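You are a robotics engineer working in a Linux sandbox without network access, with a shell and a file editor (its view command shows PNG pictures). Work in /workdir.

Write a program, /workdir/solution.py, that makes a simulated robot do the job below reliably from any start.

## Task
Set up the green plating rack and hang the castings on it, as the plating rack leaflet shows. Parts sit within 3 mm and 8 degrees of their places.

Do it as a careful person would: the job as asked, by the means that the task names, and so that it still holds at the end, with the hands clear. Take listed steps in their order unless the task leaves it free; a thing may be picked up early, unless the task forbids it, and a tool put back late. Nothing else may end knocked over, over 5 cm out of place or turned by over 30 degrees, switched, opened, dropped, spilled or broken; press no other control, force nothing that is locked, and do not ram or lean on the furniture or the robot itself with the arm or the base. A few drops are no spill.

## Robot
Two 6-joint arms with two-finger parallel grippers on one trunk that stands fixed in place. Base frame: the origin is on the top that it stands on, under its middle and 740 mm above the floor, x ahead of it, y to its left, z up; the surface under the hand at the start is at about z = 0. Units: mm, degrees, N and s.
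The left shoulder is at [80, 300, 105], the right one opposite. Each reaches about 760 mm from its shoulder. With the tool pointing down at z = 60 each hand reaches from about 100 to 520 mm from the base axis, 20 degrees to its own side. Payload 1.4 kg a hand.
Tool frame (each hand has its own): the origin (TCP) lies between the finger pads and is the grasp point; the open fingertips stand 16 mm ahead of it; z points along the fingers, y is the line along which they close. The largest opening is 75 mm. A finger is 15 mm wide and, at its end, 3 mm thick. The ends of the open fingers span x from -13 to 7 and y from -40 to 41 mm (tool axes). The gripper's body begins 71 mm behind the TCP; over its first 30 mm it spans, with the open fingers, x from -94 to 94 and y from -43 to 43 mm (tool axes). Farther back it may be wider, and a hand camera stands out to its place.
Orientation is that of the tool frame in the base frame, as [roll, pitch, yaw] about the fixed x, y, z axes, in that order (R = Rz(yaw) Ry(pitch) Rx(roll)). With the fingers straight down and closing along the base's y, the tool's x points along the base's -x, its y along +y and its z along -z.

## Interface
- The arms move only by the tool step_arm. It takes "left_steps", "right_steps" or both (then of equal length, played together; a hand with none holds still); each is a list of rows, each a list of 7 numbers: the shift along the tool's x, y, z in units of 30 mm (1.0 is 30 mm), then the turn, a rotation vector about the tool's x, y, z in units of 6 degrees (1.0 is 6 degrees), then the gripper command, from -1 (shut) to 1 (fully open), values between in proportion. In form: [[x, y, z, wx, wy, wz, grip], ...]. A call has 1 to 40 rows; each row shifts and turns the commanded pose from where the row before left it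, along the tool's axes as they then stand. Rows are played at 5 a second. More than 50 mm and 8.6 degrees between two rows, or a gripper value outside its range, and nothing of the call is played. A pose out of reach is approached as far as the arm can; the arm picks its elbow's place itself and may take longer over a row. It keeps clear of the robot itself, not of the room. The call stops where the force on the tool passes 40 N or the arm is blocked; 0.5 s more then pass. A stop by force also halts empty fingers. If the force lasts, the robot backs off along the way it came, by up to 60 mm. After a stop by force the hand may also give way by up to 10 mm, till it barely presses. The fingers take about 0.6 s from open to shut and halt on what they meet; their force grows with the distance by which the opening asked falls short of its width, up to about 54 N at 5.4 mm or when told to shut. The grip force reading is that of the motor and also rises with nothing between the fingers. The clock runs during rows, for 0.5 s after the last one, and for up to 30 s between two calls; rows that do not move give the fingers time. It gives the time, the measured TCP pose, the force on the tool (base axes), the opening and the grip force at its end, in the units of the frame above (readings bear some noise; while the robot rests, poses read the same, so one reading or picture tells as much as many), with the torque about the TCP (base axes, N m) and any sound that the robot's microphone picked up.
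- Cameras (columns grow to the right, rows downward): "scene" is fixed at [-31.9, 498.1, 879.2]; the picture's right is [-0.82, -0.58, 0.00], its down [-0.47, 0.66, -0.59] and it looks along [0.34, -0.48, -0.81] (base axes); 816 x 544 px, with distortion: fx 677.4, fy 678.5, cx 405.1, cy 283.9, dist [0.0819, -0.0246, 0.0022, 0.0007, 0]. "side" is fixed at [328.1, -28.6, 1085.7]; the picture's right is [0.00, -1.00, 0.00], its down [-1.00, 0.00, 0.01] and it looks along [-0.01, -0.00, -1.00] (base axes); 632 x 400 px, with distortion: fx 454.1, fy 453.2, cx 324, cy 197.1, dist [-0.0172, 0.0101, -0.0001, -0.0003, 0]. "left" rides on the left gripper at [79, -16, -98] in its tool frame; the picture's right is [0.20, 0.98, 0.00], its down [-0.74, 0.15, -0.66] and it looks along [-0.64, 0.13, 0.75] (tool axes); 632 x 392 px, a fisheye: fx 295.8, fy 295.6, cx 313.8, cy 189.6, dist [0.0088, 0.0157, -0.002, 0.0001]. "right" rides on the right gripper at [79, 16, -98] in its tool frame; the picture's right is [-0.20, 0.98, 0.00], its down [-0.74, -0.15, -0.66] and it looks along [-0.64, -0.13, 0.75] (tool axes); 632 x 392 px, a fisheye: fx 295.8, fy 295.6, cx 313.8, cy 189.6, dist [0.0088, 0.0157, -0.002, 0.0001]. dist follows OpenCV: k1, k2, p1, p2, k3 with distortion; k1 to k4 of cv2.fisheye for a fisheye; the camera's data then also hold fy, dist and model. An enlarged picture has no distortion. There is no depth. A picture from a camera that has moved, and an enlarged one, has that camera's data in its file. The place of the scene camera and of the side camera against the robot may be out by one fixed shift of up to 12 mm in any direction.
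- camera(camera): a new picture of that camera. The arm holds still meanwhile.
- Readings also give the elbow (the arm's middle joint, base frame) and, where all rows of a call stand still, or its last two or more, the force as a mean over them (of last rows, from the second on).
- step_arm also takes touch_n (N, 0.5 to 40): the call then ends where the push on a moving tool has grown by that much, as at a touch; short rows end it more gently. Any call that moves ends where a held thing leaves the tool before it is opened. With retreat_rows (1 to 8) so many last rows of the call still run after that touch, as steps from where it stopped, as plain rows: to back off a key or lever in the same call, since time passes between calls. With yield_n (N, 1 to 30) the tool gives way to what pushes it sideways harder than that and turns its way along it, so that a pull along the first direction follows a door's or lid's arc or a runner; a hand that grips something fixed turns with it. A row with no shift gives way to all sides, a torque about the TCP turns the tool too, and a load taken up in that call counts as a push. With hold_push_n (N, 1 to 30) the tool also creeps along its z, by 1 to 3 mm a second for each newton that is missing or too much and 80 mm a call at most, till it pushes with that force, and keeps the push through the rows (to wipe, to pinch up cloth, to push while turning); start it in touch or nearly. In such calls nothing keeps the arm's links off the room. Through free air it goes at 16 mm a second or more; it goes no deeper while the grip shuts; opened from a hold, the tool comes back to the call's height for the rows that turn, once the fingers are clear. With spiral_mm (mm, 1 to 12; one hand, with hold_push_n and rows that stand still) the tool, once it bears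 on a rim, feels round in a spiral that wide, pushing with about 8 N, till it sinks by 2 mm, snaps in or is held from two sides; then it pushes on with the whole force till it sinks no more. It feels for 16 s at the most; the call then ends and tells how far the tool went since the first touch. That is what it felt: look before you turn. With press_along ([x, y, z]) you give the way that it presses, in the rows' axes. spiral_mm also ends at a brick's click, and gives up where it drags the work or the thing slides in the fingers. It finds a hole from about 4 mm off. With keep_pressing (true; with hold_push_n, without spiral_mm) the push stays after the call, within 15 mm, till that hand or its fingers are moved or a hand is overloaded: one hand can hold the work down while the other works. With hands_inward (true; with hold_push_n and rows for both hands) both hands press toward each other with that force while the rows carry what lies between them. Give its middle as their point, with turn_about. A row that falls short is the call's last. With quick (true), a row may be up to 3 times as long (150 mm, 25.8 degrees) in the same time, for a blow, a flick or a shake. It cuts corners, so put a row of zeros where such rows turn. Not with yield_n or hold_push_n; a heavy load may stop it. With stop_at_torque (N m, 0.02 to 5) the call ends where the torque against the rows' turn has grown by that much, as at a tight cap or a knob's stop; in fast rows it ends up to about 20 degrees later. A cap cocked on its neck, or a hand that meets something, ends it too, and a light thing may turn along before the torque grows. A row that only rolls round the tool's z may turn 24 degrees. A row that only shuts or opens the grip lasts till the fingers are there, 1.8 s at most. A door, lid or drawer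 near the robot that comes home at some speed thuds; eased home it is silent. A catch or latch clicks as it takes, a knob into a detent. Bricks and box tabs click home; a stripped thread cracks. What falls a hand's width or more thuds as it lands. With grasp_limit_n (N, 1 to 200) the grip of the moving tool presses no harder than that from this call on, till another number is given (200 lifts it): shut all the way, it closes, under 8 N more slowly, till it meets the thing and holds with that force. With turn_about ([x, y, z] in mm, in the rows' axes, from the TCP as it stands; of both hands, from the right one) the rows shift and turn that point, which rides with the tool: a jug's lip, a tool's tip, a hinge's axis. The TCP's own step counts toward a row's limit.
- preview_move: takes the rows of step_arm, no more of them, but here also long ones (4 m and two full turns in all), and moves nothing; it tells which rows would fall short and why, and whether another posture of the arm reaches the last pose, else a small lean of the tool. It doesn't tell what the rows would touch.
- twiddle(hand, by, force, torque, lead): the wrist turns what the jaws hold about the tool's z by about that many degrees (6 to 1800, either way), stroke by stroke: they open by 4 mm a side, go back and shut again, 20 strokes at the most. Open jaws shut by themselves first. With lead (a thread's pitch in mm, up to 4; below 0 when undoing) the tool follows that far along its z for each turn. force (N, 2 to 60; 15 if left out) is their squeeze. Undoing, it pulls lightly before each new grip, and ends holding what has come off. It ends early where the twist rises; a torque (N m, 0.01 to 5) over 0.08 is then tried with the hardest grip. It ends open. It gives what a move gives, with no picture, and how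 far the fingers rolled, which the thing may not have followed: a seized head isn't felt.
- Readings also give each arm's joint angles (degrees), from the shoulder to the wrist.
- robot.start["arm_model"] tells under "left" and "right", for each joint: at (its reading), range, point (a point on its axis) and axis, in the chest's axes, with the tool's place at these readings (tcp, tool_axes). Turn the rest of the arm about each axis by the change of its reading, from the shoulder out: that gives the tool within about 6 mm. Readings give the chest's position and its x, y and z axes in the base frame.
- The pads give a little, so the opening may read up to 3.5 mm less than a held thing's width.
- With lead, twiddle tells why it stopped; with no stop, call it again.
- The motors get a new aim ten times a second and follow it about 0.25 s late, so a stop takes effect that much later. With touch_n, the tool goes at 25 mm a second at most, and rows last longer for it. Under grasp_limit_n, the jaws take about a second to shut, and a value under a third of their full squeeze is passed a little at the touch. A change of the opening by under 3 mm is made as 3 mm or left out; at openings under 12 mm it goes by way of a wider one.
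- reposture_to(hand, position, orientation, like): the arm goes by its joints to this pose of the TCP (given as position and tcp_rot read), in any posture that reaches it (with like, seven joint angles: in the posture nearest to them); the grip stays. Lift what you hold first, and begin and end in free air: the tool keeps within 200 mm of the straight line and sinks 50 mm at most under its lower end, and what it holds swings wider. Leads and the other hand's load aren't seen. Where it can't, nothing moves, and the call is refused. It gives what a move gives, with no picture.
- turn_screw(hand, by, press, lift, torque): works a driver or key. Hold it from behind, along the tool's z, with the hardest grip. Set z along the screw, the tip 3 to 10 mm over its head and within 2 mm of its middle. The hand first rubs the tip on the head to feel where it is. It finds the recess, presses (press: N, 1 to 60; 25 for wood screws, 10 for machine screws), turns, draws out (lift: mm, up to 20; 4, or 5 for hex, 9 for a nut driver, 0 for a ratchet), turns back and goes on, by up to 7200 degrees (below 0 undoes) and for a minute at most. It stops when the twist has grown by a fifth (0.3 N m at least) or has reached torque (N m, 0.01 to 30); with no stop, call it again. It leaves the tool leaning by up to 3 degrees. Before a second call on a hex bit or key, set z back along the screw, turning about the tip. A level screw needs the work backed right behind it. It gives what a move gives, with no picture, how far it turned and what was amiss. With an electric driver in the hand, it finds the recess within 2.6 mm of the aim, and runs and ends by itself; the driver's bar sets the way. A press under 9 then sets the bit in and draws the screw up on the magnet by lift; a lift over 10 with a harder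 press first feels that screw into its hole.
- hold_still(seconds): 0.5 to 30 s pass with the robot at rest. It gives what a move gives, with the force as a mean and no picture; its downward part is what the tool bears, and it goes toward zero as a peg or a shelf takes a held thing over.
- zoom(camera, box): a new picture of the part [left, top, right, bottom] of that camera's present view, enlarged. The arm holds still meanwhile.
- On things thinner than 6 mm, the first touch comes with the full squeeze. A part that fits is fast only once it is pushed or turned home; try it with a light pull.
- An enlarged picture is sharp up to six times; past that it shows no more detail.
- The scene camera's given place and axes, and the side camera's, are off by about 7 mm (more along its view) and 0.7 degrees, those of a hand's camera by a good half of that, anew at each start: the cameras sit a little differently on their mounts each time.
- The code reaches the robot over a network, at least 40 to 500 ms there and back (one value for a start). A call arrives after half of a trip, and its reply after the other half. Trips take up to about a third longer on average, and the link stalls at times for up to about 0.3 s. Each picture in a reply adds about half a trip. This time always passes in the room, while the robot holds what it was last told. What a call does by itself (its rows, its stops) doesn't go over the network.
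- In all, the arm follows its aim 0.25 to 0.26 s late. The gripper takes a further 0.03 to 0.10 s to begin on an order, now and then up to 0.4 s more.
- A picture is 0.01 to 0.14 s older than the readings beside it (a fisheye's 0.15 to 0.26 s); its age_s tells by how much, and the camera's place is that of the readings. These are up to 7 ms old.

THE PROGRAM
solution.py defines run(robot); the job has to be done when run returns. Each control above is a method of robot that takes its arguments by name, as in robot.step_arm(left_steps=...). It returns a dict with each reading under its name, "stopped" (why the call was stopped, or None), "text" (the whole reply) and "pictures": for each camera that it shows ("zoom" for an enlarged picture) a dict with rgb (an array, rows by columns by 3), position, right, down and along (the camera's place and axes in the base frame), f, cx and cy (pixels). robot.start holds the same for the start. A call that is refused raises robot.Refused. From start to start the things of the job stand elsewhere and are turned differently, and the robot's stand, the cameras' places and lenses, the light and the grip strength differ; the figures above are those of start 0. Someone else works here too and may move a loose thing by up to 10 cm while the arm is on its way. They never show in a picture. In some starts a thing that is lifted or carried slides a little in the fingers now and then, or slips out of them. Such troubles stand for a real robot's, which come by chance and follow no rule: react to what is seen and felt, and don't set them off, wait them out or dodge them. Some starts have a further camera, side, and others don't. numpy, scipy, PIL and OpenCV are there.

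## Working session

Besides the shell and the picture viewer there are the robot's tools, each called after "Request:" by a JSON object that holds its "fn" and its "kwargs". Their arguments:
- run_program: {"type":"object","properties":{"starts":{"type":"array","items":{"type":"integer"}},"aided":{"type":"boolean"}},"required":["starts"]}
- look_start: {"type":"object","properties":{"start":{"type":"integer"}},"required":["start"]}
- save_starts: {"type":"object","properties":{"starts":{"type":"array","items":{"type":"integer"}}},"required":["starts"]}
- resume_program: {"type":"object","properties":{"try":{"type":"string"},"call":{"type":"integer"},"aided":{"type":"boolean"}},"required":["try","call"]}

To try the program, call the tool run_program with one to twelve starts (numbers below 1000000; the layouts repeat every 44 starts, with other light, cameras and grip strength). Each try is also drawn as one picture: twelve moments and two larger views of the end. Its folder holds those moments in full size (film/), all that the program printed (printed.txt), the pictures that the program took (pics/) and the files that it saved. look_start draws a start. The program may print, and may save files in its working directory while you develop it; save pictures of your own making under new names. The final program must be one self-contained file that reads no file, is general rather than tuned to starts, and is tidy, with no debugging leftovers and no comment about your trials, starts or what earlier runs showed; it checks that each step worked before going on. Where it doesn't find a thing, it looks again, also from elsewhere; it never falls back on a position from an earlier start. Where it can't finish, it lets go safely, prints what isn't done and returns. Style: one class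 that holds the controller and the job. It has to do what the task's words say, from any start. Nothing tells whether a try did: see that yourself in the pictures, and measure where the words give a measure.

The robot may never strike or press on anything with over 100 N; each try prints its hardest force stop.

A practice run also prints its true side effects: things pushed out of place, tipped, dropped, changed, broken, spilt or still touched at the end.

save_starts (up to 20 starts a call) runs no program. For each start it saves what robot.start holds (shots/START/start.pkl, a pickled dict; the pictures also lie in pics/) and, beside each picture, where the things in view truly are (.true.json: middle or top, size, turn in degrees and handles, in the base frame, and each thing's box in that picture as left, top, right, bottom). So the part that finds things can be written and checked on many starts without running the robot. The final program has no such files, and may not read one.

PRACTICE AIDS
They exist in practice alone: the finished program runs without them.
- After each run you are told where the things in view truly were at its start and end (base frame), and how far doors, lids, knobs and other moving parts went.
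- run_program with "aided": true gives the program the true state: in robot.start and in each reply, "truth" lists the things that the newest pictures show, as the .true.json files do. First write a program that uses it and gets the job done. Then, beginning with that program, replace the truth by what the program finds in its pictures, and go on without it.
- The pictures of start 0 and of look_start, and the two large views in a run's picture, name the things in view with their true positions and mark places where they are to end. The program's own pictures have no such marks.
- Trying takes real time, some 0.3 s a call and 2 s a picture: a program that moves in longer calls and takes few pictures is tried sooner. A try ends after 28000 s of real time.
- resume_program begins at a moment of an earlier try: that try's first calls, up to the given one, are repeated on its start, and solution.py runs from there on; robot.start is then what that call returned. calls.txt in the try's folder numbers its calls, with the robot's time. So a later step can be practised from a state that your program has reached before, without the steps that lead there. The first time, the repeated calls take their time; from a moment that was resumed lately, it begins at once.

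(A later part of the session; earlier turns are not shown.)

```bash
cd /workdir && ls && cat mk.sh && wc -l src/*.py && cat a45.py
```

```text
__pycache__
a1.py
a10.py
a11.py
a12.py
a13.py
a14.py
a15.py
a16.py
a17.py
a18.py
a19.py
a2.py
a20.py
a21.py
a22.py
a23.py
a24.py
a25.py
a26.py
a27.py
a28.py
a29.py
a3.py
a30.py
a31.py
a32.py
a33.py
a34.py
a35.py
a36.py
a37.py
a38.py
a39.py
a4.py
a40.py
a41.py
a42.py
a43.py
a44.py
a45.py
a5.py
a6.py
a7.py
a8.py
a9.py
ba3.py
ba_rack.py
base1.py
chk.py
dr.sh
dv.py
e1.py
e2.py
ed.py
fake.py
fing.pkl
fk.sh
hk.py
lg.sh
m.png
mk.sh
mont.py
old
pics
probe1.py
pz.py
rack_ba2.pkl
runs
rv.pkl
rv.py
shots
sm.sh
solution.py
src
start0
t.py
t2.py
t3.py
t4.py
tg.py
tg2.py
tg3.py
tg4.py
tr.py
util.py
v.py
vis0.py
w.sh
wrap.py
x.py
x2.py
#!/bin/bash
# mk.sh [test file] : dev build;  mk.sh final : clean build
cd /workdir
if [ "$1" = final ]; then cat src/p*.py > solution.py; else cat src/p*.py src/over.txt src/dbg.txt ${1:-t.py} > solution.py; fi
python3 -m py_compile solution.py && wc -l solution.py
   125 src/p0.py
   188 src/p1.py
   329 src/p2.py
   513 src/p3.py
   502 src/p4.py
   729 src/p5.py
  2386 total
from v import *
D=load(sys.argv[1]);j=job(D)
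for n in map(int,sys.argv[2:]):
    f=D['fits'][n];o=D['obs'][f['v']];a=j.arms[o['name']=='right'];a.trim=np.eye(4)
    m=min((m for m in D['mv'] if m[0]=='drive' and m[1]==a.name and m[7]==7),key=lambda m:norm((j.tool_pose(a,m[2])@a.mount-f['cam'])[:3,3]))
    T0,T1,T2=(j.tool_pose(a,q) for q in(m[2],m[4][-1],m[6]));tip=lambda T:apply(T,[1,0,16])
    print(n,'tip from',tip(T0),'want',tip(T1),'got',tip(T2),'tcp miss',(T2-T1)[:3,3],'dq',m[6]-m[4][-1],'z axis',T1[:3,2],'part',f['pose'][:3,3])
```

```bash
cd /workdir && cat src/p5.py | sed -n 1,420p
```

```text
    # ------------------------------------------------------------ planning

    def way_in(self, kind, tool, on_rack):
        """The tool's poses, from far to near, by which it comes to `tool`."""
        if on_rack:
            high, camera = THREADING.get(kind), apply(tool, [88, 0, -108])
            far = np.clip(norm(abs(camera) - [80, 300, 105]) - 95, 21, 42)  # close to a shoulder it comes from above
            shifts = [(-8, 0, 33), (0, 0, 26)]
            if high:
                shifts = [(-far, 0, high + 68 - 1.5 * far), (-21, 0, high), (-2, 0, high)]
            shifts = np.array(shifts) @ self.rack.pose[:3, :3].T
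        else:
            shifts = np.outer([45, 25, 9], unit(UP - tool[:3, 1] * tool[2, 1]))
        return [frame(*shift) @ tool for shift in shifts] + [tool]

    def best_reach(self, arm, kind, pose, grasp, on_rack, ignored=None):
        """The best tool pose for a grasp on a part at `pose`, with its cost; None if there is no room or reach."""
        others = self.robot_balls([])
        offsets = self.errors[arm.part][:6]
        tools = pose @ LIKENESSES[kind] @ grasp.pose
        q = angles_for(arm.side, tools) - offsets
        costs = 5 * abs(np.arcsin(np.clip(tools[:, 2, 1], -1, 1))) + norm(q[:, 4:] / [70, 120], axis=1)
        costs += max(0, -arm.side * pose[1, 3] - 100) / 60
        costs[(leeway(q) < .5) | (tools[:, 2, 2] > .1)] = np.inf
        best, least = None, -1.5 - self.daring * (not on_rack)
        for tool, cost in sorted(zip(tools, costs), key=lambda pair: pair[1]):
            if cost >= (best.cost if best else np.inf):
                break
            poses = self.way_in(kind, tool, on_rack)[::-1] + [tool @ frame(z=-BACK_OFF)] * on_rack
            path = angles_for(arm.side, np.array(poses))
            path += self.solve(arm, tool) - path[0]
            spare, room, doubtful = leeway(path).min(), 2.5, False
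            if spare < 1:
                continue
            stops = path[[0, 2, -1] if on_rack else [0, -1]]
            cramped = arm.body_room - min(self.body_gap(arm, angles) for angles in stops)
            cost += max(0, 9 - spare) / 3 + max(0, 65 - path[0, 2]) / 8
            cost += max(0, cramped + 20) / 8 + max(0, cramped - 12) / 2
            if cramped > 25 or best and cost >= best.cost:
                continue
            for at, angles in zip(poses, path):
                balls = self.body_balls(arm, angles, at, grasp.width + SPARE_OPENING[on_rack])
                room = self.gap(balls, others, [ignored], room)
                doubtful |= self.clutter_gap(balls, True) < 0
                if room < least and (on_rack or room < least - 5.5
                                     or self.gap(balls * [1, 1, 1, .8], others, [ignored], 0.) < least):
                    break
            else:
                if on_rack and kind in RADIUS:  # it may sit deeper in the fingers than planned
                    deeper = frame(*self.rack.pose[:3, :3] @ [3, 0, 5]) @ tool
                    cost += 2 - 2 * gap_to(SHAPES['frame'], self.rack.pose,
                                           self.body_balls(arm, path[0], deeper, grasp.width + 4), 1.)
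                cost += (2.5 - room) / 2 + 4 * doubtful
                cost += TIGHT * (room < 0 or spare < 3 or cramped > 0) + TIGHT * (room < -1.5)
                if not best or cost < best.cost:
                    best = Bag(tool=tool, cost=cost)
        return best

    def best_turn(self, seat, yaw):
        """The best arm and grasp for turning a hook that stands in its socket by `yaw` off its heading."""
        options = []
        for arm, grasp in itertools.product(self.arms, TURNING_GRASPS):
            reaches = list(itertools.takewhile(bool, (
                self.best_reach(arm, 'hook', self.rack.pose @ seat.pose @ frame(rz=angle), grasp, True, seat.thing)
                for angle in (yaw, yaw / 2, 0))))
            if len(reaches) == 3:
                options.append(Bag(arm=arm, grasp=grasp, cost=grasp.cost + max(reach.cost for reach in reaches)))
        return cheapest(options)

    def best_seating(self, arm, seat, grasp):
        """How a part held so goes into its seat.  A hook may go in askew if it can be turned afterwards."""
        for yaw in sorted(range(-120, 121, 10), key=abs) if seat.kind == 'hook' else [0]:
            reach = self.best_reach(arm, seat.kind, self.rack.pose @ seat.aim @ frame(rz=yaw), grasp, True, arm.held)
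            if reach and (yaw == 0 or self.best_turn(seat, yaw)):
                reach.cost += abs(yaw) / 30 + 2 * (yaw != 0)
                return reach
        return None

    def best_release(self, arm, thing, pose, grasp):
        """How a part held so is set down at a pose on the table."""
        reach = self.best_reach(arm, thing.kind, released_at(thing.kind, pose, grasp), grasp, False, thing)
        return reach and Bag(**vars(reach), pose=pose)

    def free_places(self, thing):
        """Poses on the bare table at which a part could be set down, or a casting fall over, nearest first."""
        points, others = SHAPES[thing.kind].balls[:, :3], np.vstack([MAST, FEET])
        points = np.vstack([points, RADIUS.get(thing.kind, 0) * CORNERS * [1.5, .5, 0]])
        rests = resting(thing.kind)
        rests = rests[:1] if thing.kind in RADIUS and abs(thing.pose[2, 0]) < .7 else rests[:2]
        spots = np.mgrid[170:490:45., -400:410:40.].reshape(2, -1).T
        for spot in sorted(spots, key=lambda spot: norm(spot - thing.pose[:2, 3])):
            for rest, yaw in itertools.product(rests, range(0, 360, 30)):
                pose = frame(*spot, rz=yaw) @ rest
                around = np.c_[apply(pose, points)[:, :2], np.full((len(points), 2), 20)]
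                if self.open_table[map_cells(around)].all() and self.gap(around, others, [thing], 0.) >= 0:
                    yield pose

    def tries_with(self, arm, grasp, pose):
        """The cost of having tried before to take a part that lies here, above all by the same spot and grasp."""
        here = [tried for tried in self.tries if norm(tried.at - pose[:3, 3]) < 15]
        alike = [tried for tried in here if norm(apply(tried.grasp.pose - grasp.pose, 13 * UP)) < 6]
        return 2 * len(here) + 1.5 * len(alike) ** 2 + sum(4 for x in alike if x.arm is arm and x.grasp is grasp)

    def plan(self, seat):
        """Which part to take for a seat, with which arm and grasp, and where to set it down first if need be."""
        kind = seat.kind
        finals = [(arm, grasp, reach.cost) for arm, grasp in itertools.product(self.arms, GRASPS[kind])
                  if (reach := self.best_seating(arm, seat, grasp))]

        def picks(thing, pose, choices):
            return [Bag(arm=arm, grasp=grasp, thing=thing, via=None,
                        cost=cost + grasp.cost + reach.cost + pose[0, 3] / 100 + self.tries_with(arm, grasp, pose))
                    for arm, grasp, cost in choices if (reach := self.best_reach(arm, kind, pose, grasp, False, thing))]

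        options = [pick for thing in self.loose(kind) for pick in picks(thing, thing.pose, finals)]
        if not finals or any(pick.cost < TIGHT for pick in options):
            return cheapest(options)
        for thing in self.loose(kind):
            shifts = itertools.product(self.arms, SHIFTING_GRASPS[kind], [0])
            firsts = sorted(picks(thing, thing.pose, shifts), key=lambda pick: pick.cost)[:16]
            found = 0
            for pose in self.free_places(thing) if firsts else ():
                releases = ((pick, self.best_release(pick.arm, thing, pose, righted(pick.grasp))) for pick in firsts)
                first, down = next(filter(all, releases), (None, None))
                if first:
                    second = cheapest(picks(thing, pose, finals))
                    onward = second.cost if second else 4 * TIGHT - min(150, norm((pose - thing.pose)[:3, 3])) / 20
                    options.append(Bag(**{**vars(first), 'via': pose, 'cost': (first.cost + down.cost) / 2 + onward}))
                    found += (onward < TIGHT) + bool(second) / 2
                if found > 15:
                    break
            if any(pick.cost < .7 * TIGHT for pick in options):
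                break
        return cheapest(options)

    # ------------------------------------------------------------ taking and placing

    def sight_part(self, arm, thing, near, first):
        """Measures a part anew, around the point `near`, with a hand's camera; tells whether it is still there."""
        shape, is_bar, doubt = CLOSE_UPS[thing.kind], thing.kind == 'bar', 4. if first else 1.5
        points = apply(thing.pose, shape.balls[:, :3])
        view = self.look_at(arm.name, points[norm(points - near, axis=1) < 75], (5 + 4 * doubt) * (1 + is_bar), 3)
        hidden = self.masked_for(view, thing)
        turns = {'bar': [.4, .4, doubt / 2], 'hook': [1, 1, 2 * doubt]}.get(thing.kind, [.2] * 3)
        around = [frame(*shift) @ thing.pose for shift in itertools.product((-2.5 * doubt, 0, 2.5 * doubt), repeat=3)]
        searches = [([thing.pose], [doubt, doubt, doubt / 2, *turns]), (around, [1.25 * doubt] * 3 + [1, 1, 2 * doubt])]
        if first and not is_bar:
            searches.append(([thing.pose, *propped(thing.pose)], [6, 6, 4, 9, 9, 9]))
        if first and thing.kind in ('ring', 'medium hoop'):  # one that has rolled away may lean on something
            searches.append(([frame(*pose[:3, 3], rz=yaw) @ frame(ry=lean) for pose in around[1::6]
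                              for yaw in range(0, 180, 20) for lean in (-15, 15)], [6, 6, 4, 8, 8, 8]))
        margin = .3 if shape.colour in ('copper', 'gold') else .12
        found = likeliest((best_fit(view, shape, *search, hidden) for search in searches), shape.colour, margin)
        if not found or abs((found.pose - thing.pose)[:3, 3]).max() > doubt * (2 + 4 * found.score):
            return False
        if first and is_bar and not (bar_ends_show(view, found.pose, hidden)
                                     and prong_tips_show(view, found.pose, hidden) > -.7):
            return False
        if first and shape.colour == 'silver' and found.count < .27 * outline_length(view, shape, found.pose):
            return False
        in_hand = inv(self.tool_pose(arm)) @ found.pose
        if first:
            self.correct_arm(arm, apply(found.pose @ inv(thing.pose), near), near)
        thing.pose = self.tool_pose(arm) @ in_hand
        return True

    @staticmethod
    def holds_well(arm):
        return -3.5 < arm.opening - arm.width < 2

    def sight_held(self, arm, view=None, margin=.12):
        """Measures how the part lies between the fingers, unless the rack hides it; it may have tipped there."""
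        kind, tool = arm.held.kind, self.tool_pose(arm)
        if not self.holds_well(arm):
            raise Setback(f'the {arm.name} hand has lost the {kind}')
        points = apply(arm.hold, SHAPES[kind].balls[:, :3])
        at_rack, view = bool(view), view or self.look_at(arm.name, apply(tool, points[points[:, 0] > -45]), 10, 3)
        self.carry_along()
        hidden = self.masked_for(view, arm.held)
        if len(outline(view, CLOSE_UPS[kind], arm.held.pose, hidden)[0]) < 25 and at_rack:
            return Bag(pose=arm.held.pose, cov=spread([1.5] * 6))

        def tipped(tip, turns):
            guess = frame(z=12, ry=tip) @ frame(z=-12) @ arm.hold
            cov = spread([2.5, .5, 2.5, *turns], inv(guess) @ frame(z=12))
            return fit(view, CLOSE_UPS[kind], tool @ guess, cov, hidden)

        askew = 3 if kind in RADIUS or arm.width > 15 else .5
        ways = [(0, [.15] * 3)] * (kind in RADIUS)
        ways += [(tip, [askew, 5, askew]) for tip in sorted(range(-75, 76, 15), key=abs)]
        found = likeliest(itertools.starmap(tipped, ways), SHAPES[kind].colour, margin)
        if not found:
            raise Setback(f'the {kind} has shifted in the {arm.name} hand')
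        arm.hold = inv(tool) @ found.pose
        self.carry_along()
        return found

    def watch(self, arm, thing, tool):
        """Stands the idle arm where its camera will see from the side a part that `arm` brings to the rack."""
        idle, goal, shape = self.other(arm), self.solve(arm, tool), SHAPES[thing.kind]
        if arm.held:
            thing.pose = tool @ arm.hold
        middle = thing.pose[:3, 3]
        busy_ray = unit(middle - (tool @ arm.mount)[:3, 3])
        others = self.room_for(arm, tool)

        def promise(q):
            camera = self.tool_pose(idle, q) @ idle.mount
            seen = apply(inv(camera), middle)
            framed = seen[2] > 0 and (abs(seen[:2] / seen[2] - [0, -.2]) < [.6, .25]).all()
            return framed * norm(np.cross(busy_ray, unit(middle - camera[:3, 3])))

        def merit(q):
            posed = self.tool_pose(idle, q)
            balls = self.body_balls(idle, q, posed, idle.opening)
            if balls[:, 2].min() < 95 or self.gap(balls, others, [thing], 20., True) < 20:
                return -1.
            view = Bag(name=idle.name, rgb=np.zeros((200, 200)), f=500., centre=np.zeros(2), pose=posed @ idle.mount)
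            view.centre = 100 - project(view, middle)
            view.hidden = self.robot_mask(view, [(idle, q, posed), (arm, goal, tool)])
            shown, whole = (len(outline(view, shape, thing.pose, hidden)[0])
                            for hidden in (self.masked_for(view, thing), 0 * view.hidden))
            return promise(q) * shown / max(1, whole)

        best, best_merit = idle.q, merit(idle.q) if promise(idle.q) else 0.
        if best_merit < .18:
            aside = PARKED + [self.idle_swing(idle, self.rack.pose) + 12 * idle.side, 0, 0, 0, 0, 0]
            low, high = aside - [35, 3, 25, 35, 35, 100], aside + [35, 45, 25, 3, 35, 100]
            postures = (q for q in np.random.default_rng(0).uniform(low, high, (3000, 6)) if promise(q) > .5)
            merits = ((q, value) for q in postures if (value := merit(q)) >= 0)
            best = max([(best, best_merit + .05), *itertools.islice(merits, 20)], key=lambda pair: pair[1])[0]
        self.carry_along()
        if best is not idle.q:
            self.travel(idle, best)

    def sight_at_rack(self, arm, thing, free=False):
        """Measures a part against the rack: across its line of sight with this hand, and along it with the other."""
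        shape = CLOSE_UPS[thing.kind]
        self.carry_along()
        try:
            side_view = self.sight_rack(self.other(arm), thing.pose[:3, 3])
            side_pose = inv(self.rack.pose) @ side_view.pose
        except Setback:
            side_view = None
        view = self.sight_rack(arm)
        expected = thing.pose
        if arm.held:
            found = self.sight_held(arm, view, .12 * (thing.kind not in RADIUS))
        else:
            ways = [[1.5] * 3 + [.15] * 3] * (thing.kind in RADIUS)
            ways += [[far] * 3 + SEAT_PLAY[thing.kind] for far in (1.5, 5)]
            found = likeliest((fit(view, shape, thing.pose, spread(way), self.masked_for(view, thing)) for way in ways),
                              shape.colour)
        if not found:
            return False
        if thing.kind in RADIUS and not free:  # it may have tipped on its prong, so its size tells little
            ray = unit((found.pose - view.pose)[:3, 3])
            found.pose = frame(*ray * (ray @ (expected - found.pose)[:3, 3])) @ found.pose
        if side_view:
            side_view.pose = self.rack.pose @ side_pose
            side_view.hidden = self.robot_mask(side_view)
            found = self.refit(side_view, shape, thing, found, view)
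        thing.on_rack = inv(self.rack.pose) @ found.pose
        if arm.held:
            arm.hold = inv(self.tool_pose(arm)) @ found.pose
        self.carry_along()
        return True

    def refit(self, view, shape, thing, found, first_view):
        """Improves a fit, chiefly along the line of sight of the view that it came from."""
        camera = apply(inv(found.pose), first_view.pose[:3, 3])
        spot = np.array([0, 60 * np.sign(camera[1]) * (thing.kind == 'bar'), 0])
        ray = unit(spot - camera)
        turns = [.15] * 3 if thing.kind in RADIUS else [.4 * play for play in SEAT_PLAY[thing.kind]]
        cov = found.cov + spread([.35] * 3 + turns, frame(*spot))
        cov[:3, :3] += 3 ** 2 * np.outer(ray, ray)
        better = fit(view, shape, found.pose, cov, self.masked_for(view, thing), (7, 5, 4, 3, 3))
        return better if better.score > GOOD_SCORE[shape.colour] else found

    def pick(self, arm, thing, grasp):
        """Closes a hand on a part, looking at it twice on the way, unless it lies too differently for this grasp."""
        on_rack = thing.seat is not None
        reach = self.best_reach(arm, thing.kind, thing.pose, grasp, on_rack, thing)
        if not reach:
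            raise Setback(f'no room to take the {thing.kind}')
        self.make_way(arm, reach.tool)
        self.get_in_step(arm, afresh=True)
        grip = inv(thing.pose) @ reach.tool

        def way():
            if on_rack and thing.kind == 'bar':
                return [thing.pose @ grip @ frame(z=-back) for back in (36, 15, 0)]
            return self.way_in(thing.kind, thing.pose @ grip, on_rack)

        self.travel(arm, self.solve(arm, way()[0]), grasp.width + SPARE_OPENING[on_rack])
        arm.way_out = [self.tool_pose(arm)]
        for first, part in ((True, slice(1, -1)), (False, slice(-1, None))):
            if on_rack:
                self.sight_rack(arm)
            elif not self.sight_part(arm, thing, reach.tool[:3, 3], first):
                self.empty_places.append(thing.pose[:3, 3])
                self.forget(thing)
                raise Setback(f'the {thing.kind} is not where it was')
            elif norm(twist(inv(reach.tool) @ thing.pose @ grip)[3:]) > 18:
                self.back_out(arm)
                return
            self.glide(arm, way()[part], 7.)
        target = thing.pose @ grip
        if norm((self.tool_pose(arm) - target)[:3, 3]) > 6:
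            self.in_doubt = True
            raise Setback(f'something is in the way to the {thing.kind}')
        self.settle(arm, target, target @ frame(z=12), [1.2, 1.8, 1.2, 2.5, 3, 2.5])
        hold = inv(self.tool_pose(arm)) @ thing.pose
        arm.held, arm.width = thing, grasp.width
        arm.hold = arm.first_hold = grasp.righting @ frame(*(hold - inv(grip))[:3] @ grip[:, 3] * [1, 0, 1]) @ inv(grip)
        self.set_grip(arm, 0)
        if not self.holds_well(arm):
            raise Setback(f'the fingers missed the {thing.kind}')

    def lift(self, arm):
        """Brings the part that a hand has just closed on clear of the table, or out of its seat."""
        tool, seat = self.tool_pose(arm), arm.held.seat
        if seat:
            arm.held.seat = seat.thing = None
            arm.way_out = self.way_in(seat.kind, tool, True)[-2::-1]
            self.back_out(arm)
        else:
            heights = [height for height in (20, 45) if leeway(self.solve(arm, frame(z=height) @ tool)) > 0]
            self.glide(arm, [frame(z=max(heights, default=10)) @ tool], 10., free=False)
            arm.way_out = []
        if arm.held.kind not in RADIUS or not self.holds_well(arm):
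            self.sight_held(arm)

    def let_go(self, arm):
        self.carry_along()
        thing, arm.held = arm.held, None
        thing.on_rack = inv(self.rack.pose) @ thing.pose
        self.set_grip(arm, arm.width + SPARE_OPENING[bool(thing.seat)])
        arm.way_out = [self.tool_pose(arm) @ frame(z=-BACK_OFF)]
        if thing.seat and thing.kind in RADIUS:  # it rolls to the middle of its prong, and the fingers follow it there
            aside = np.clip((inv(self.rack.pose) @ thing.pose - thing.seat.pose)[1, 3], -4, 4)
            follow = frame(*self.rack.pose[:3, :3] @ [-1.5, .6 - aside, 0]) @ self.tool_pose(arm)
            arm.way_out = [follow @ frame(z=-back) for back in (1.5, BACK_OFF)]
        self.back_out(arm)

    def back_out(self, arm):
        """Leaves the way it came.  A held part is first raised on the spot, so that it catches on nothing."""
        poses, arm.way_out = [pose for pose in arm.way_out if leeway(self.solve(arm, pose)) > 0], []
        if poses and arm.held:
            tool = self.tool_pose(arm)
            raised = frame(z=max(0, (poses.pop(0) - tool)[2, 3])) @ tool
            self.glide(arm, [raised], 5., free=False)
            self.settle(arm, raised, frame(*raised[:3, 3]), [4, 3, 2.5, 5, 5, 5], False)
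        if poses:
            self.glide(arm, poses, 10., free=False)

    def touch_down(self, arm, target):
        """Lowers the tool through `target` until it stays behind its command; gives how high above it that is."""
        for height in (2, -3, -8, -13):
            self.glide(arm, [frame(z=height) @ target], 3., free=False)
            reached = self.tool_pose(arm)[2, 3] - target[2, 3]
            if reached > height + 3:
                break
        return reached

    def set_down(self, arm, places):
        """Sets the held part on the table, at the handiest of these places; one that has tipped is swung down."""
        thing, places = arm.held, list(places)
        swung = [inv(grasp.pose) for grasp in GRASPS[thing.kind] if thing.kind in RADIUS]
        for hold in (arm.hold, arm.first_hold, *swung):
            grasp = Bag(pose=inv(hold), width=arm.width)
            reaches = (self.best_release(arm, thing, pose, grasp) for pose in places)
            if reach := cheapest(itertools.islice(filter(None, reaches), 15)):
                break
        else:
            raise Setback(f'no room to set the {thing.kind} down')
        target, tip = reach.tool, twist(arm.hold @ inv(hold)) * (thing.kind not in RADIUS)
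        lowest = min(SHAPES[thing.kind].balls[:, :3], key=lambda point: apply(target @ arm.hold, point)[2])
        ends = [apply(target @ frame(*share * tip) @ hold, lowest) for share in np.linspace(1, 0, 6)]
        swing = [frame(*ends[-1] - end) @ target for end in ends if ends[-1][2] - end[2] > 10] + [frame(z=10) @ target]
        self.make_way(arm, target)
        self.travel(arm, self.solve(arm, frame(z=25 / len(swing)) @ swing[0]))
        arm.way_out = [frame(z=35) @ target]
        self.glide(arm, swing, free=False)
        self.settle(arm, swing[-1], frame(*(swing[-1] @ hold)[:3, 3]), [5, 5, 8, 1.5, 1.5, 5], False)
        if self.touch_down(arm, target) > 12:
            self.open_table[map_cells(apply(target @ hold, SHAPES[thing.kind].balls[:, :3]))] = False
            raise Setback(f'something is in the way of the {thing.kind}')
        self.drive(arm, [arm.q + self.errors[arm.part][12:18] * arm.play], 3., free=False)  # eases the pressure
        self.in_doubt |= hold is not arm.hold
        arm.hold = hold
        self.let_go(arm)
        thing.pose = frame(*(thing.pose - target @ hold)[:2, 3]) @ reach.pose
        self.set_aside.append((thing.kind, thing.pose))

    def bring(self, arm, place, tolerance=None, about=np.eye(4), look=False, pace=6., free=True):
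        """Brings the held part to a pose in the rack's frame, looking anew if asked; tells whether it got there."""
        self.glide(arm, [self.rack.pose @ place @ inv(arm.hold)], pace, free)
        if norm(self.held_miss(arm, place, inv(arm.hold))[:3]) > 7:
            return False
        hold = arm.hold
        if look:
            self.sight_at_rack(arm, arm.held, free)
        if not tolerance:
            return True
        if norm(twist(inv(hold) @ arm.hold)[3:]) > 12:  # too much to make up for so near to the rack
            arm.hold = hold
            return False
        point = self.rack.pose @ frame(*(place @ about)[:3, 3])
        self.settle(arm, self.rack.pose @ place @ inv(arm.hold), point, tolerance, free)
        return (abs(self.held_miss(arm, place, about)) < np.add(tolerance, 1.3)).all()

    def held_miss(self, arm, place, about=np.eye(4)):
        """How far the held part's point `about` is from where it would be at `place`, in the rack's axes."""
        point = self.rack.pose @ frame(*(place @ about)[:3, 3])
        return twist(inv(point) @ self.tool_pose(arm) @ arm.hold @ inv(self.rack.pose @ place) @ point)

    def lay_bar(self, arm, place):
        """Dips the bar's near end into its pocket, slides it to the pocket's end wall, and lowers the far end."""
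        end = np.sign(inv(arm.hold)[1, 3])
```

```bash
cd /workdir && cat src/p5.py | sed -n 420,729p
```

```text
        end = np.sign(inv(arm.hold)[1, 3])
        corner = frame(0, end * 115.5, -9)

        def tilted(along, up, tilt):
            return place @ corner @ frame(0, end * along, up, rx=-end * tilt) @ inv(corner)

        return (self.bring(arm, tilted(-5.5, 23, 3), look=True)
                and self.bring(arm, tilted(-5.5, 18.5, 3), [.6, 2, 1.8, .8, 2, .5], corner)
                and self.bring(arm, tilted(-5, 9, 3), [.8, 3, 2.5, .8, 2, .4], frame(y=-end * 60), free=False)
                and self.bring(arm, tilted(2, 8, 3), pace=3., free=False)
                and self.bring(arm, tilted(1.5, 0, 0), pace=3., look=True, free=False)
                and abs(self.held_miss(arm, place)[2:4]) @ [1, 2] < 9)

    def hang_casting(self, arm, place):
        """Threads the casting over the prong's lip and lowers it on to the prong."""
        high = THREADING[arm.held.kind]
        if not (self.bring(arm, frame(-21, 0, high) @ place, [4, 1.8, 1.8, 4, 3, 3])
                and self.bring(arm, frame(-2, 0, high) @ place, [2, 2, 3, 4, 2.5, 2], look=True)):
            return False
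        self.bring(arm, frame(-.3, .5, 5) @ place, [.6, 1.2, 2, 4, 2.5, 2], look=True, pace=3., free=False)
        if self.held_miss(arm, place)[0] > -5:
            self.bring(arm, frame(-.3, .5, 1.3) @ place, [1, 1.5, 1.3, 4, 2.5, 2], pace=3., free=False)
        return (abs(self.held_miss(arm, place)[:3]) < [5, 4, 4]).all()

    def dip_hook(self, arm, place):
        """Puts the end of the hook's stem into the socket; if it lands on the rim, it is rubbed round there."""
        tip, dipped = frame(z=-24), frame(z=9) @ place
        if not self.bring(arm, frame(z=20.5) @ place, [.5, .5, 2, 1, 1, 3], tip, look=True):
            return False
        self.bring(arm, dipped, pace=3., free=False)
        for shift in RUBBING:
            if self.held_miss(arm, dipped)[2] < 3.5:
                return self.bring(arm, dipped, [1.5, 1.5, 3, 1.5, 1.5, 3], tip, pace=3., free=False)
            self.bring(arm, frame(*shift) @ dipped, pace=3., free=False)
        return False

    def plant_hook(self, arm, place):
        """Lowers the hook's stem into the socket, aiming anew whenever it stays on the rim."""
        return (self.bring(arm, frame(z=26) @ place, [1, 1, 3, 1, 1, 3], frame(z=-24), look=True)
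                and any(self.dip_hook(arm, place) for _ in range(3))
                and self.bring(arm, frame(z=-1) @ place, pace=3., look=True, free=False)
                and (abs(self.held_miss(arm, place)) < [3, 3, 6, 7, 7, 15]).all())

    def seat_part(self, arm, seat):
        """Carries the held part to its seat, puts it in and lets go."""
        thing = arm.held
        put = {'bar': self.lay_bar, 'hook': self.plant_hook}.get(seat.kind, self.hang_casting)
        for _ in range(5):
            reach = self.best_seating(arm, seat, Bag(pose=inv(arm.hold), width=arm.width))
            if not reach:
                break
            place = inv(self.rack.pose) @ reach.tool @ arm.hold
            way = self.way_in(seat.kind, reach.tool, True)
            self.make_way(arm, reach.tool)
            self.travel(arm, self.solve(arm, way[0]))
            self.watch(arm, thing, way[-2])
            hold = arm.hold
            seen = self.attempt(self.sight_held, arm, self.sight_rack(arm))
            if not seen or abs(twist(inv(hold) @ arm.hold)).max() > 7:
                arm.hold = hold  # the leaflet behind the rack can mislead, so look again over the table
                self.park(arm)
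                self.sight_held(arm)
                continue
            target = self.rack.pose @ place @ inv(arm.hold)
            if abs(twist(inv(reach.tool) @ target)).max() > 7:
                continue
            arm.way_out = self.way_in(seat.kind, target, True)[-2::-1]
            if put(arm, place):
                thing.seat, seat.thing, thing.on_rack = seat, thing, place
                self.let_go(arm)
                return
            self.back_out(arm)
        raise Setback(f'the {seat.kind} does not go into its seat')

    def seat_miss(self, seat):
        """How far, in mm and in degrees, a seat's part was last seen from its place."""
        off = inv(seat.pose) @ seat.thing.on_rack
        angle = np.degrees(np.arccos(min(1, abs(off[0, 0])))) if seat.kind in RADIUS else norm(twist(off)[3:])
        return norm(off[:3, 3]), angle

    def inspect(self, arm, seat):
        """Checks that a part has stayed in its seat: with the hands' cameras, or else with the fixed ones."""
        if not self.sight_at_rack(arm, seat.thing):
            self.review()
        elif seat.kind in RADIUS:
            seat.thing.on_rack = seat.pose

    def remeasure(self, thing, views):
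        """The pose of a part on the rack that suits all these views best.  A casting may be anywhere on its prong."""
        shape, masks = SHAPES[thing.kind], [self.masked_for(view, thing) for view in views]
        guesses, results = [thing.on_rack], []
        if thing.kind in RADIUS:
            guesses = [thing.seat.pose @ frame(x, .6, rz=yaw) for x in np.linspace(-6, 6, 9) for yaw in (0, -14, 14)]
        for guess in guesses:
            known = Bag(pose=self.rack.pose @ guess, cov=spread([1, .6, .3, *SEAT_PLAY[thing.kind]]))
            hits = count = 0
            for view, hidden in zip(views, masks):
                found = fit(view, shape, known.pose, known.cov, hidden, (5, 4, 3, 3), known.pose)
                known = found if found.count > 25 and found.score > GOOD_SCORE[shape.colour] else known
                hits, count = hits + found.score * found.count, count + found.count
            results.append(Bag(pose=known.pose, score=hits / (count + 10), count=count))
        for view, hidden in zip(views, masks):
            if shape.colour == 'silver' and view.name in self.backdrops:  # the label's letters also fit that outline
                new = changes(view, self.backdrops[view.name])
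                for found in results:
                    found.score += (filled(view, shape, found.pose, hidden, new) - .37) / len(views)
        oddness = [abs(twist(inv(thing.seat.pose) @ guess)).sum() / 200 for guess in guesses]
        return max(zip(results, oddness), key=lambda pair: pair[0].score - pair[1])[0]

    def review_seat(self, seat, views):
        """Measures a seat's part.  Gives it if it may be gone though thought there, or be there though thought lost."""
        place = self.rack.pose @ seat.pose
        thing = seat.thing or Bag(kind=seat.kind, pose=place, seat=seat, on_rack=seat.pose, lead=1.)
        found = self.remeasure(thing, views)
        before, thing.lead = thing.lead, found.score - (.55 if SHAPES[seat.kind].colour == 'silver' else .3)
        if thing.lead > min(0, seat.attempts / 20 - .2):
            thing.on_rack = inv(self.rack.pose) @ found.pose
        if thing.lead > .35:
            self.note_seated(thing)
        doubtful = thing.lead < min(0, before - .1) and found.count > 40 if seat.thing else thing.lead > -.2
        return doubtful and thing

    def look_closer(self, thing):
        """Lets a hand's camera decide whether a part is in its seat."""
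        seat, measured = thing.seat, thing.on_rack
        thing.pose, lead, thing.lead = self.rack.pose @ measured, thing.lead, 1.
        choice = self.best_hold(thing)
        self.make_way(choice.arm, choice.tool)
        self.travel(choice.arm, self.solve(choice.arm, self.way_in(seat.kind, choice.tool, True)[0]),
                    choice.grasp.width + SPARE_OPENING[False])
        self.sight_rack(choice.arm)
        self.note_seated(thing)
        if not self.sight_at_rack(choice.arm, thing):
            print(f'a {seat.kind} is not in its seat')
            self.forget(thing)
        elif seat.kind in RADIUS and self.seat_miss(seat)[1] < 8:
            thing.on_rack = measured
        thing.lead = lead

    def review(self):
        """Measures all that is on the rack with the fixed cameras, which see best where on its prong a casting is."""
        self.uncover(self.rack.pose)
        views = [view for name in self.fixed if (view := self.gauged_view(name))]
        doubtful = [self.review_seat(seat, views)
                    for seat in self.seats if seat.thing or seat.attempts and self.missing(seat.kind)]
        for thing in filter(None, doubtful):
            unlikely = thing.lead < -.2
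            if not self.attempt(self.look_closer, thing) and unlikely:
                self.forget(thing)
        if not self.seated('large hoop'):
            self.backdrops = {view.name: view for view in views}
        self.carry_along()

    def turn_hook(self, seat):
        """Takes a hook that stands in its socket by the collar, and turns its curl to the back."""
        yaw = heading(seat.thing.on_rack)
        turn = self.best_turn(seat, yaw)
        if not turn:
            raise Setback('no room to turn the hook')
        arm = turn.arm
        self.pick(arm, seat.thing, turn.grasp)
        tool = self.tool_pose(arm)
        axis = frame(*(tool @ arm.hold)[:3, 3])
        yaw = heading(inv(self.rack.pose) @ tool @ arm.hold)
        arc = [axis @ frame(rz=-angle) @ inv(axis) @ tool for angle in np.linspace(0, yaw, 8)[1:]]
        self.glide(arm, arc, 10., free=False)
        self.bring(arm, frame(z=-.5) @ seat.pose, [2, 2, 1.5, 3, 3, 1.2], free=False)
        self.let_go(arm)
        self.inspect(arm, seat)

    def best_hold(self, thing):
        """The best arm, grasp and tool pose for a part that is on the rack."""
        ways = TURNING_GRASPS if thing.kind == 'hook' else GRASPS[thing.kind]
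        choice = cheapest([Bag(arm=arm, grasp=grasp, tool=reach.tool, cost=grasp.cost + reach.cost)
                           for arm, grasp in itertools.product(self.arms, ways)
                           if (reach := self.best_reach(arm, thing.kind, thing.pose, grasp, True, thing))])
        if not choice:
            raise Setback(f'no room to get at the {thing.kind} on the rack')
        return choice

    def take_hold(self, seat):
        """Closes the handier hand on a part that is on the rack, and gives that arm."""
        choice = self.best_hold(seat.thing)
        self.pick(choice.arm, seat.thing, choice.grasp)
        return choice.arm

    def shift_casting(self, seat):
        """Moves a casting along its prong, and turns it square."""
        arm = self.take_hold(seat)
        self.bring(arm, frame(z=4) @ seat.thing.on_rack, pace=3., free=False)
        self.bring(arm, frame(0, .5, 4) @ seat.aim, [.5, 1.2, 2, 4, 1.5, 1.5], pace=3.)
        self.bring(arm, frame(0, .5, 1.3) @ seat.aim, [1, 1.5, 1.3, 4, 2.5, 2], pace=3., free=False)
        self.let_go(arm)
        self.inspect(arm, seat)

    def take_out(self, seat):
        """Takes a part that does not sit well off the rack again."""
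        self.lift(self.take_hold(seat))

    # ------------------------------------------------------------ the job

    def is_done(self, seat, limits=(2.2, 5.5)):
        return bool(seat.thing) and (np.array(self.seat_miss(seat)) < limits).all()

    def bears_castings(self, seat):
        return any(other.thing and other.base is seat for other in self.seats)

    def needs_work(self, seat):
        blocked = seat.base and not seat.base.thing or self.bears_castings(seat)
        return not self.is_done(seat) and not blocked and seat.attempts < ATTEMPTS

    def fetch(self, seat):
        """Takes up a part for a seat, or moves one to where it can be taken up the right way."""
        if self.in_doubt and seat.attempts > 1 and self.missing(seat.kind):  # a lost part may have ended in the seat
            self.review()
            if seat.thing:
                return
        self.daring = 2 * min(3, seat.attempts // 3)
        plan = not self.in_doubt and self.plan(seat)
        if not plan:
            self.survey()
            while not (plan := self.plan(seat)) and self.daring < 6:
                self.daring += 2
        if not plan:
            seat.attempts += 3
            self.review()
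            raise Setback(f'no {seat.kind} can be taken')
        self.tries.append(Bag(kind=seat.kind, arm=plan.arm, grasp=plan.grasp, at=plan.thing.pose[:3, 3]))
        self.pick(plan.arm, plan.thing, plan.grasp)
        if plan.arm.held:
            self.lift(plan.arm)
            if plan.via is not None:
                self.set_down(plan.arm, [plan.via])

    def work_on(self, seat):
        if any(arm.held for arm in self.arms):
            raise Setback('a hand is not free')
        if seat.thing:
            {'bar': self.take_out, 'hook': self.turn_hook}.get(seat.kind, self.shift_casting)(seat)
        else:
            self.fetch(seat)
        for arm in self.arms:
            if arm.held:
                self.seat_part(arm, seat)
                self.inspect(arm, seat)

    def free_hand(self, arm):
        """Brings a hand clear and empty."""
        if arm.held and arm.held.seat:
            self.let_go(arm)
        if arm.held and not self.holds_well(arm):
            self.forget(arm.held)
            arm.held = None
            self.set_grip(arm, arm.width + SPARE_OPENING[True])
        self.back_out(arm)
        if arm.held:
            self.set_down(arm, self.free_places(arm.held))

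    def unload(self, arm):
        """Lets go of a part that cannot be carried to a free place, as low as there is room to go."""
        others, tool = self.robot_balls([self.other(arm)]), self.tool_pose(arm)
        path = list(itertools.takewhile(lambda q: leeway(q) > 0 and self.gaps_at(arm, q, others, False).min() > 0,
                                        (self.solve(arm, frame(z=-down) @ tool) for down in range(5, 400, 5))))
        if path:
            self.drive(arm, path, 10., free=False)
        self.let_go(arm)

    def attempt(self, step, *arguments, tries=1):
        """Runs a step, again after a setback if there are tries left, and tells whether it came through."""
        for _ in range(tries):
            try:
                step(*arguments)
                return True
            except (Setback, self.robot.Refused, *FAILED_MEASURES) as setback:
                print(setback)
        return False

    def complete(self, seats):
        """Works on these seats, and checks them, till none needs any more."""
        while any(self.needs_work(seat) for seat in seats):
            for seat in seats:
                while self.needs_work(seat):
                    seat.attempts += 1
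                    if not self.attempt(self.work_on, seat):
                        self.recover()
                        if seat.thing:
                            break
            self.attempt(self.review, tries=2)

    def recover(self):
        self.in_doubt = True
        for arm in self.arms:
            if not self.attempt(self.free_hand, arm, tries=4) and arm.held:
                self.attempt(self.unload, arm)

    def run(self):
        for arm in self.arms:
            self.attempt(self.raise_arm, arm)
        if self.attempt(self.get_ready, tries=3):
            for step in range(len(PARTS)):
                self.complete([seat for seat in self.seats if seat.kind in PARTS[:step + 1]])
            self.uncover(self.rack.pose)
        for seat in self.seats:
            if not self.is_done(seat, (3, 8)):
                fault = 'not quite in its place' if seat.thing else 'missing from the rack'
                print(f'not done: a {seat.kind} is {fault}')


def run(robot):
    PlatingRackJob(robot).run()
```

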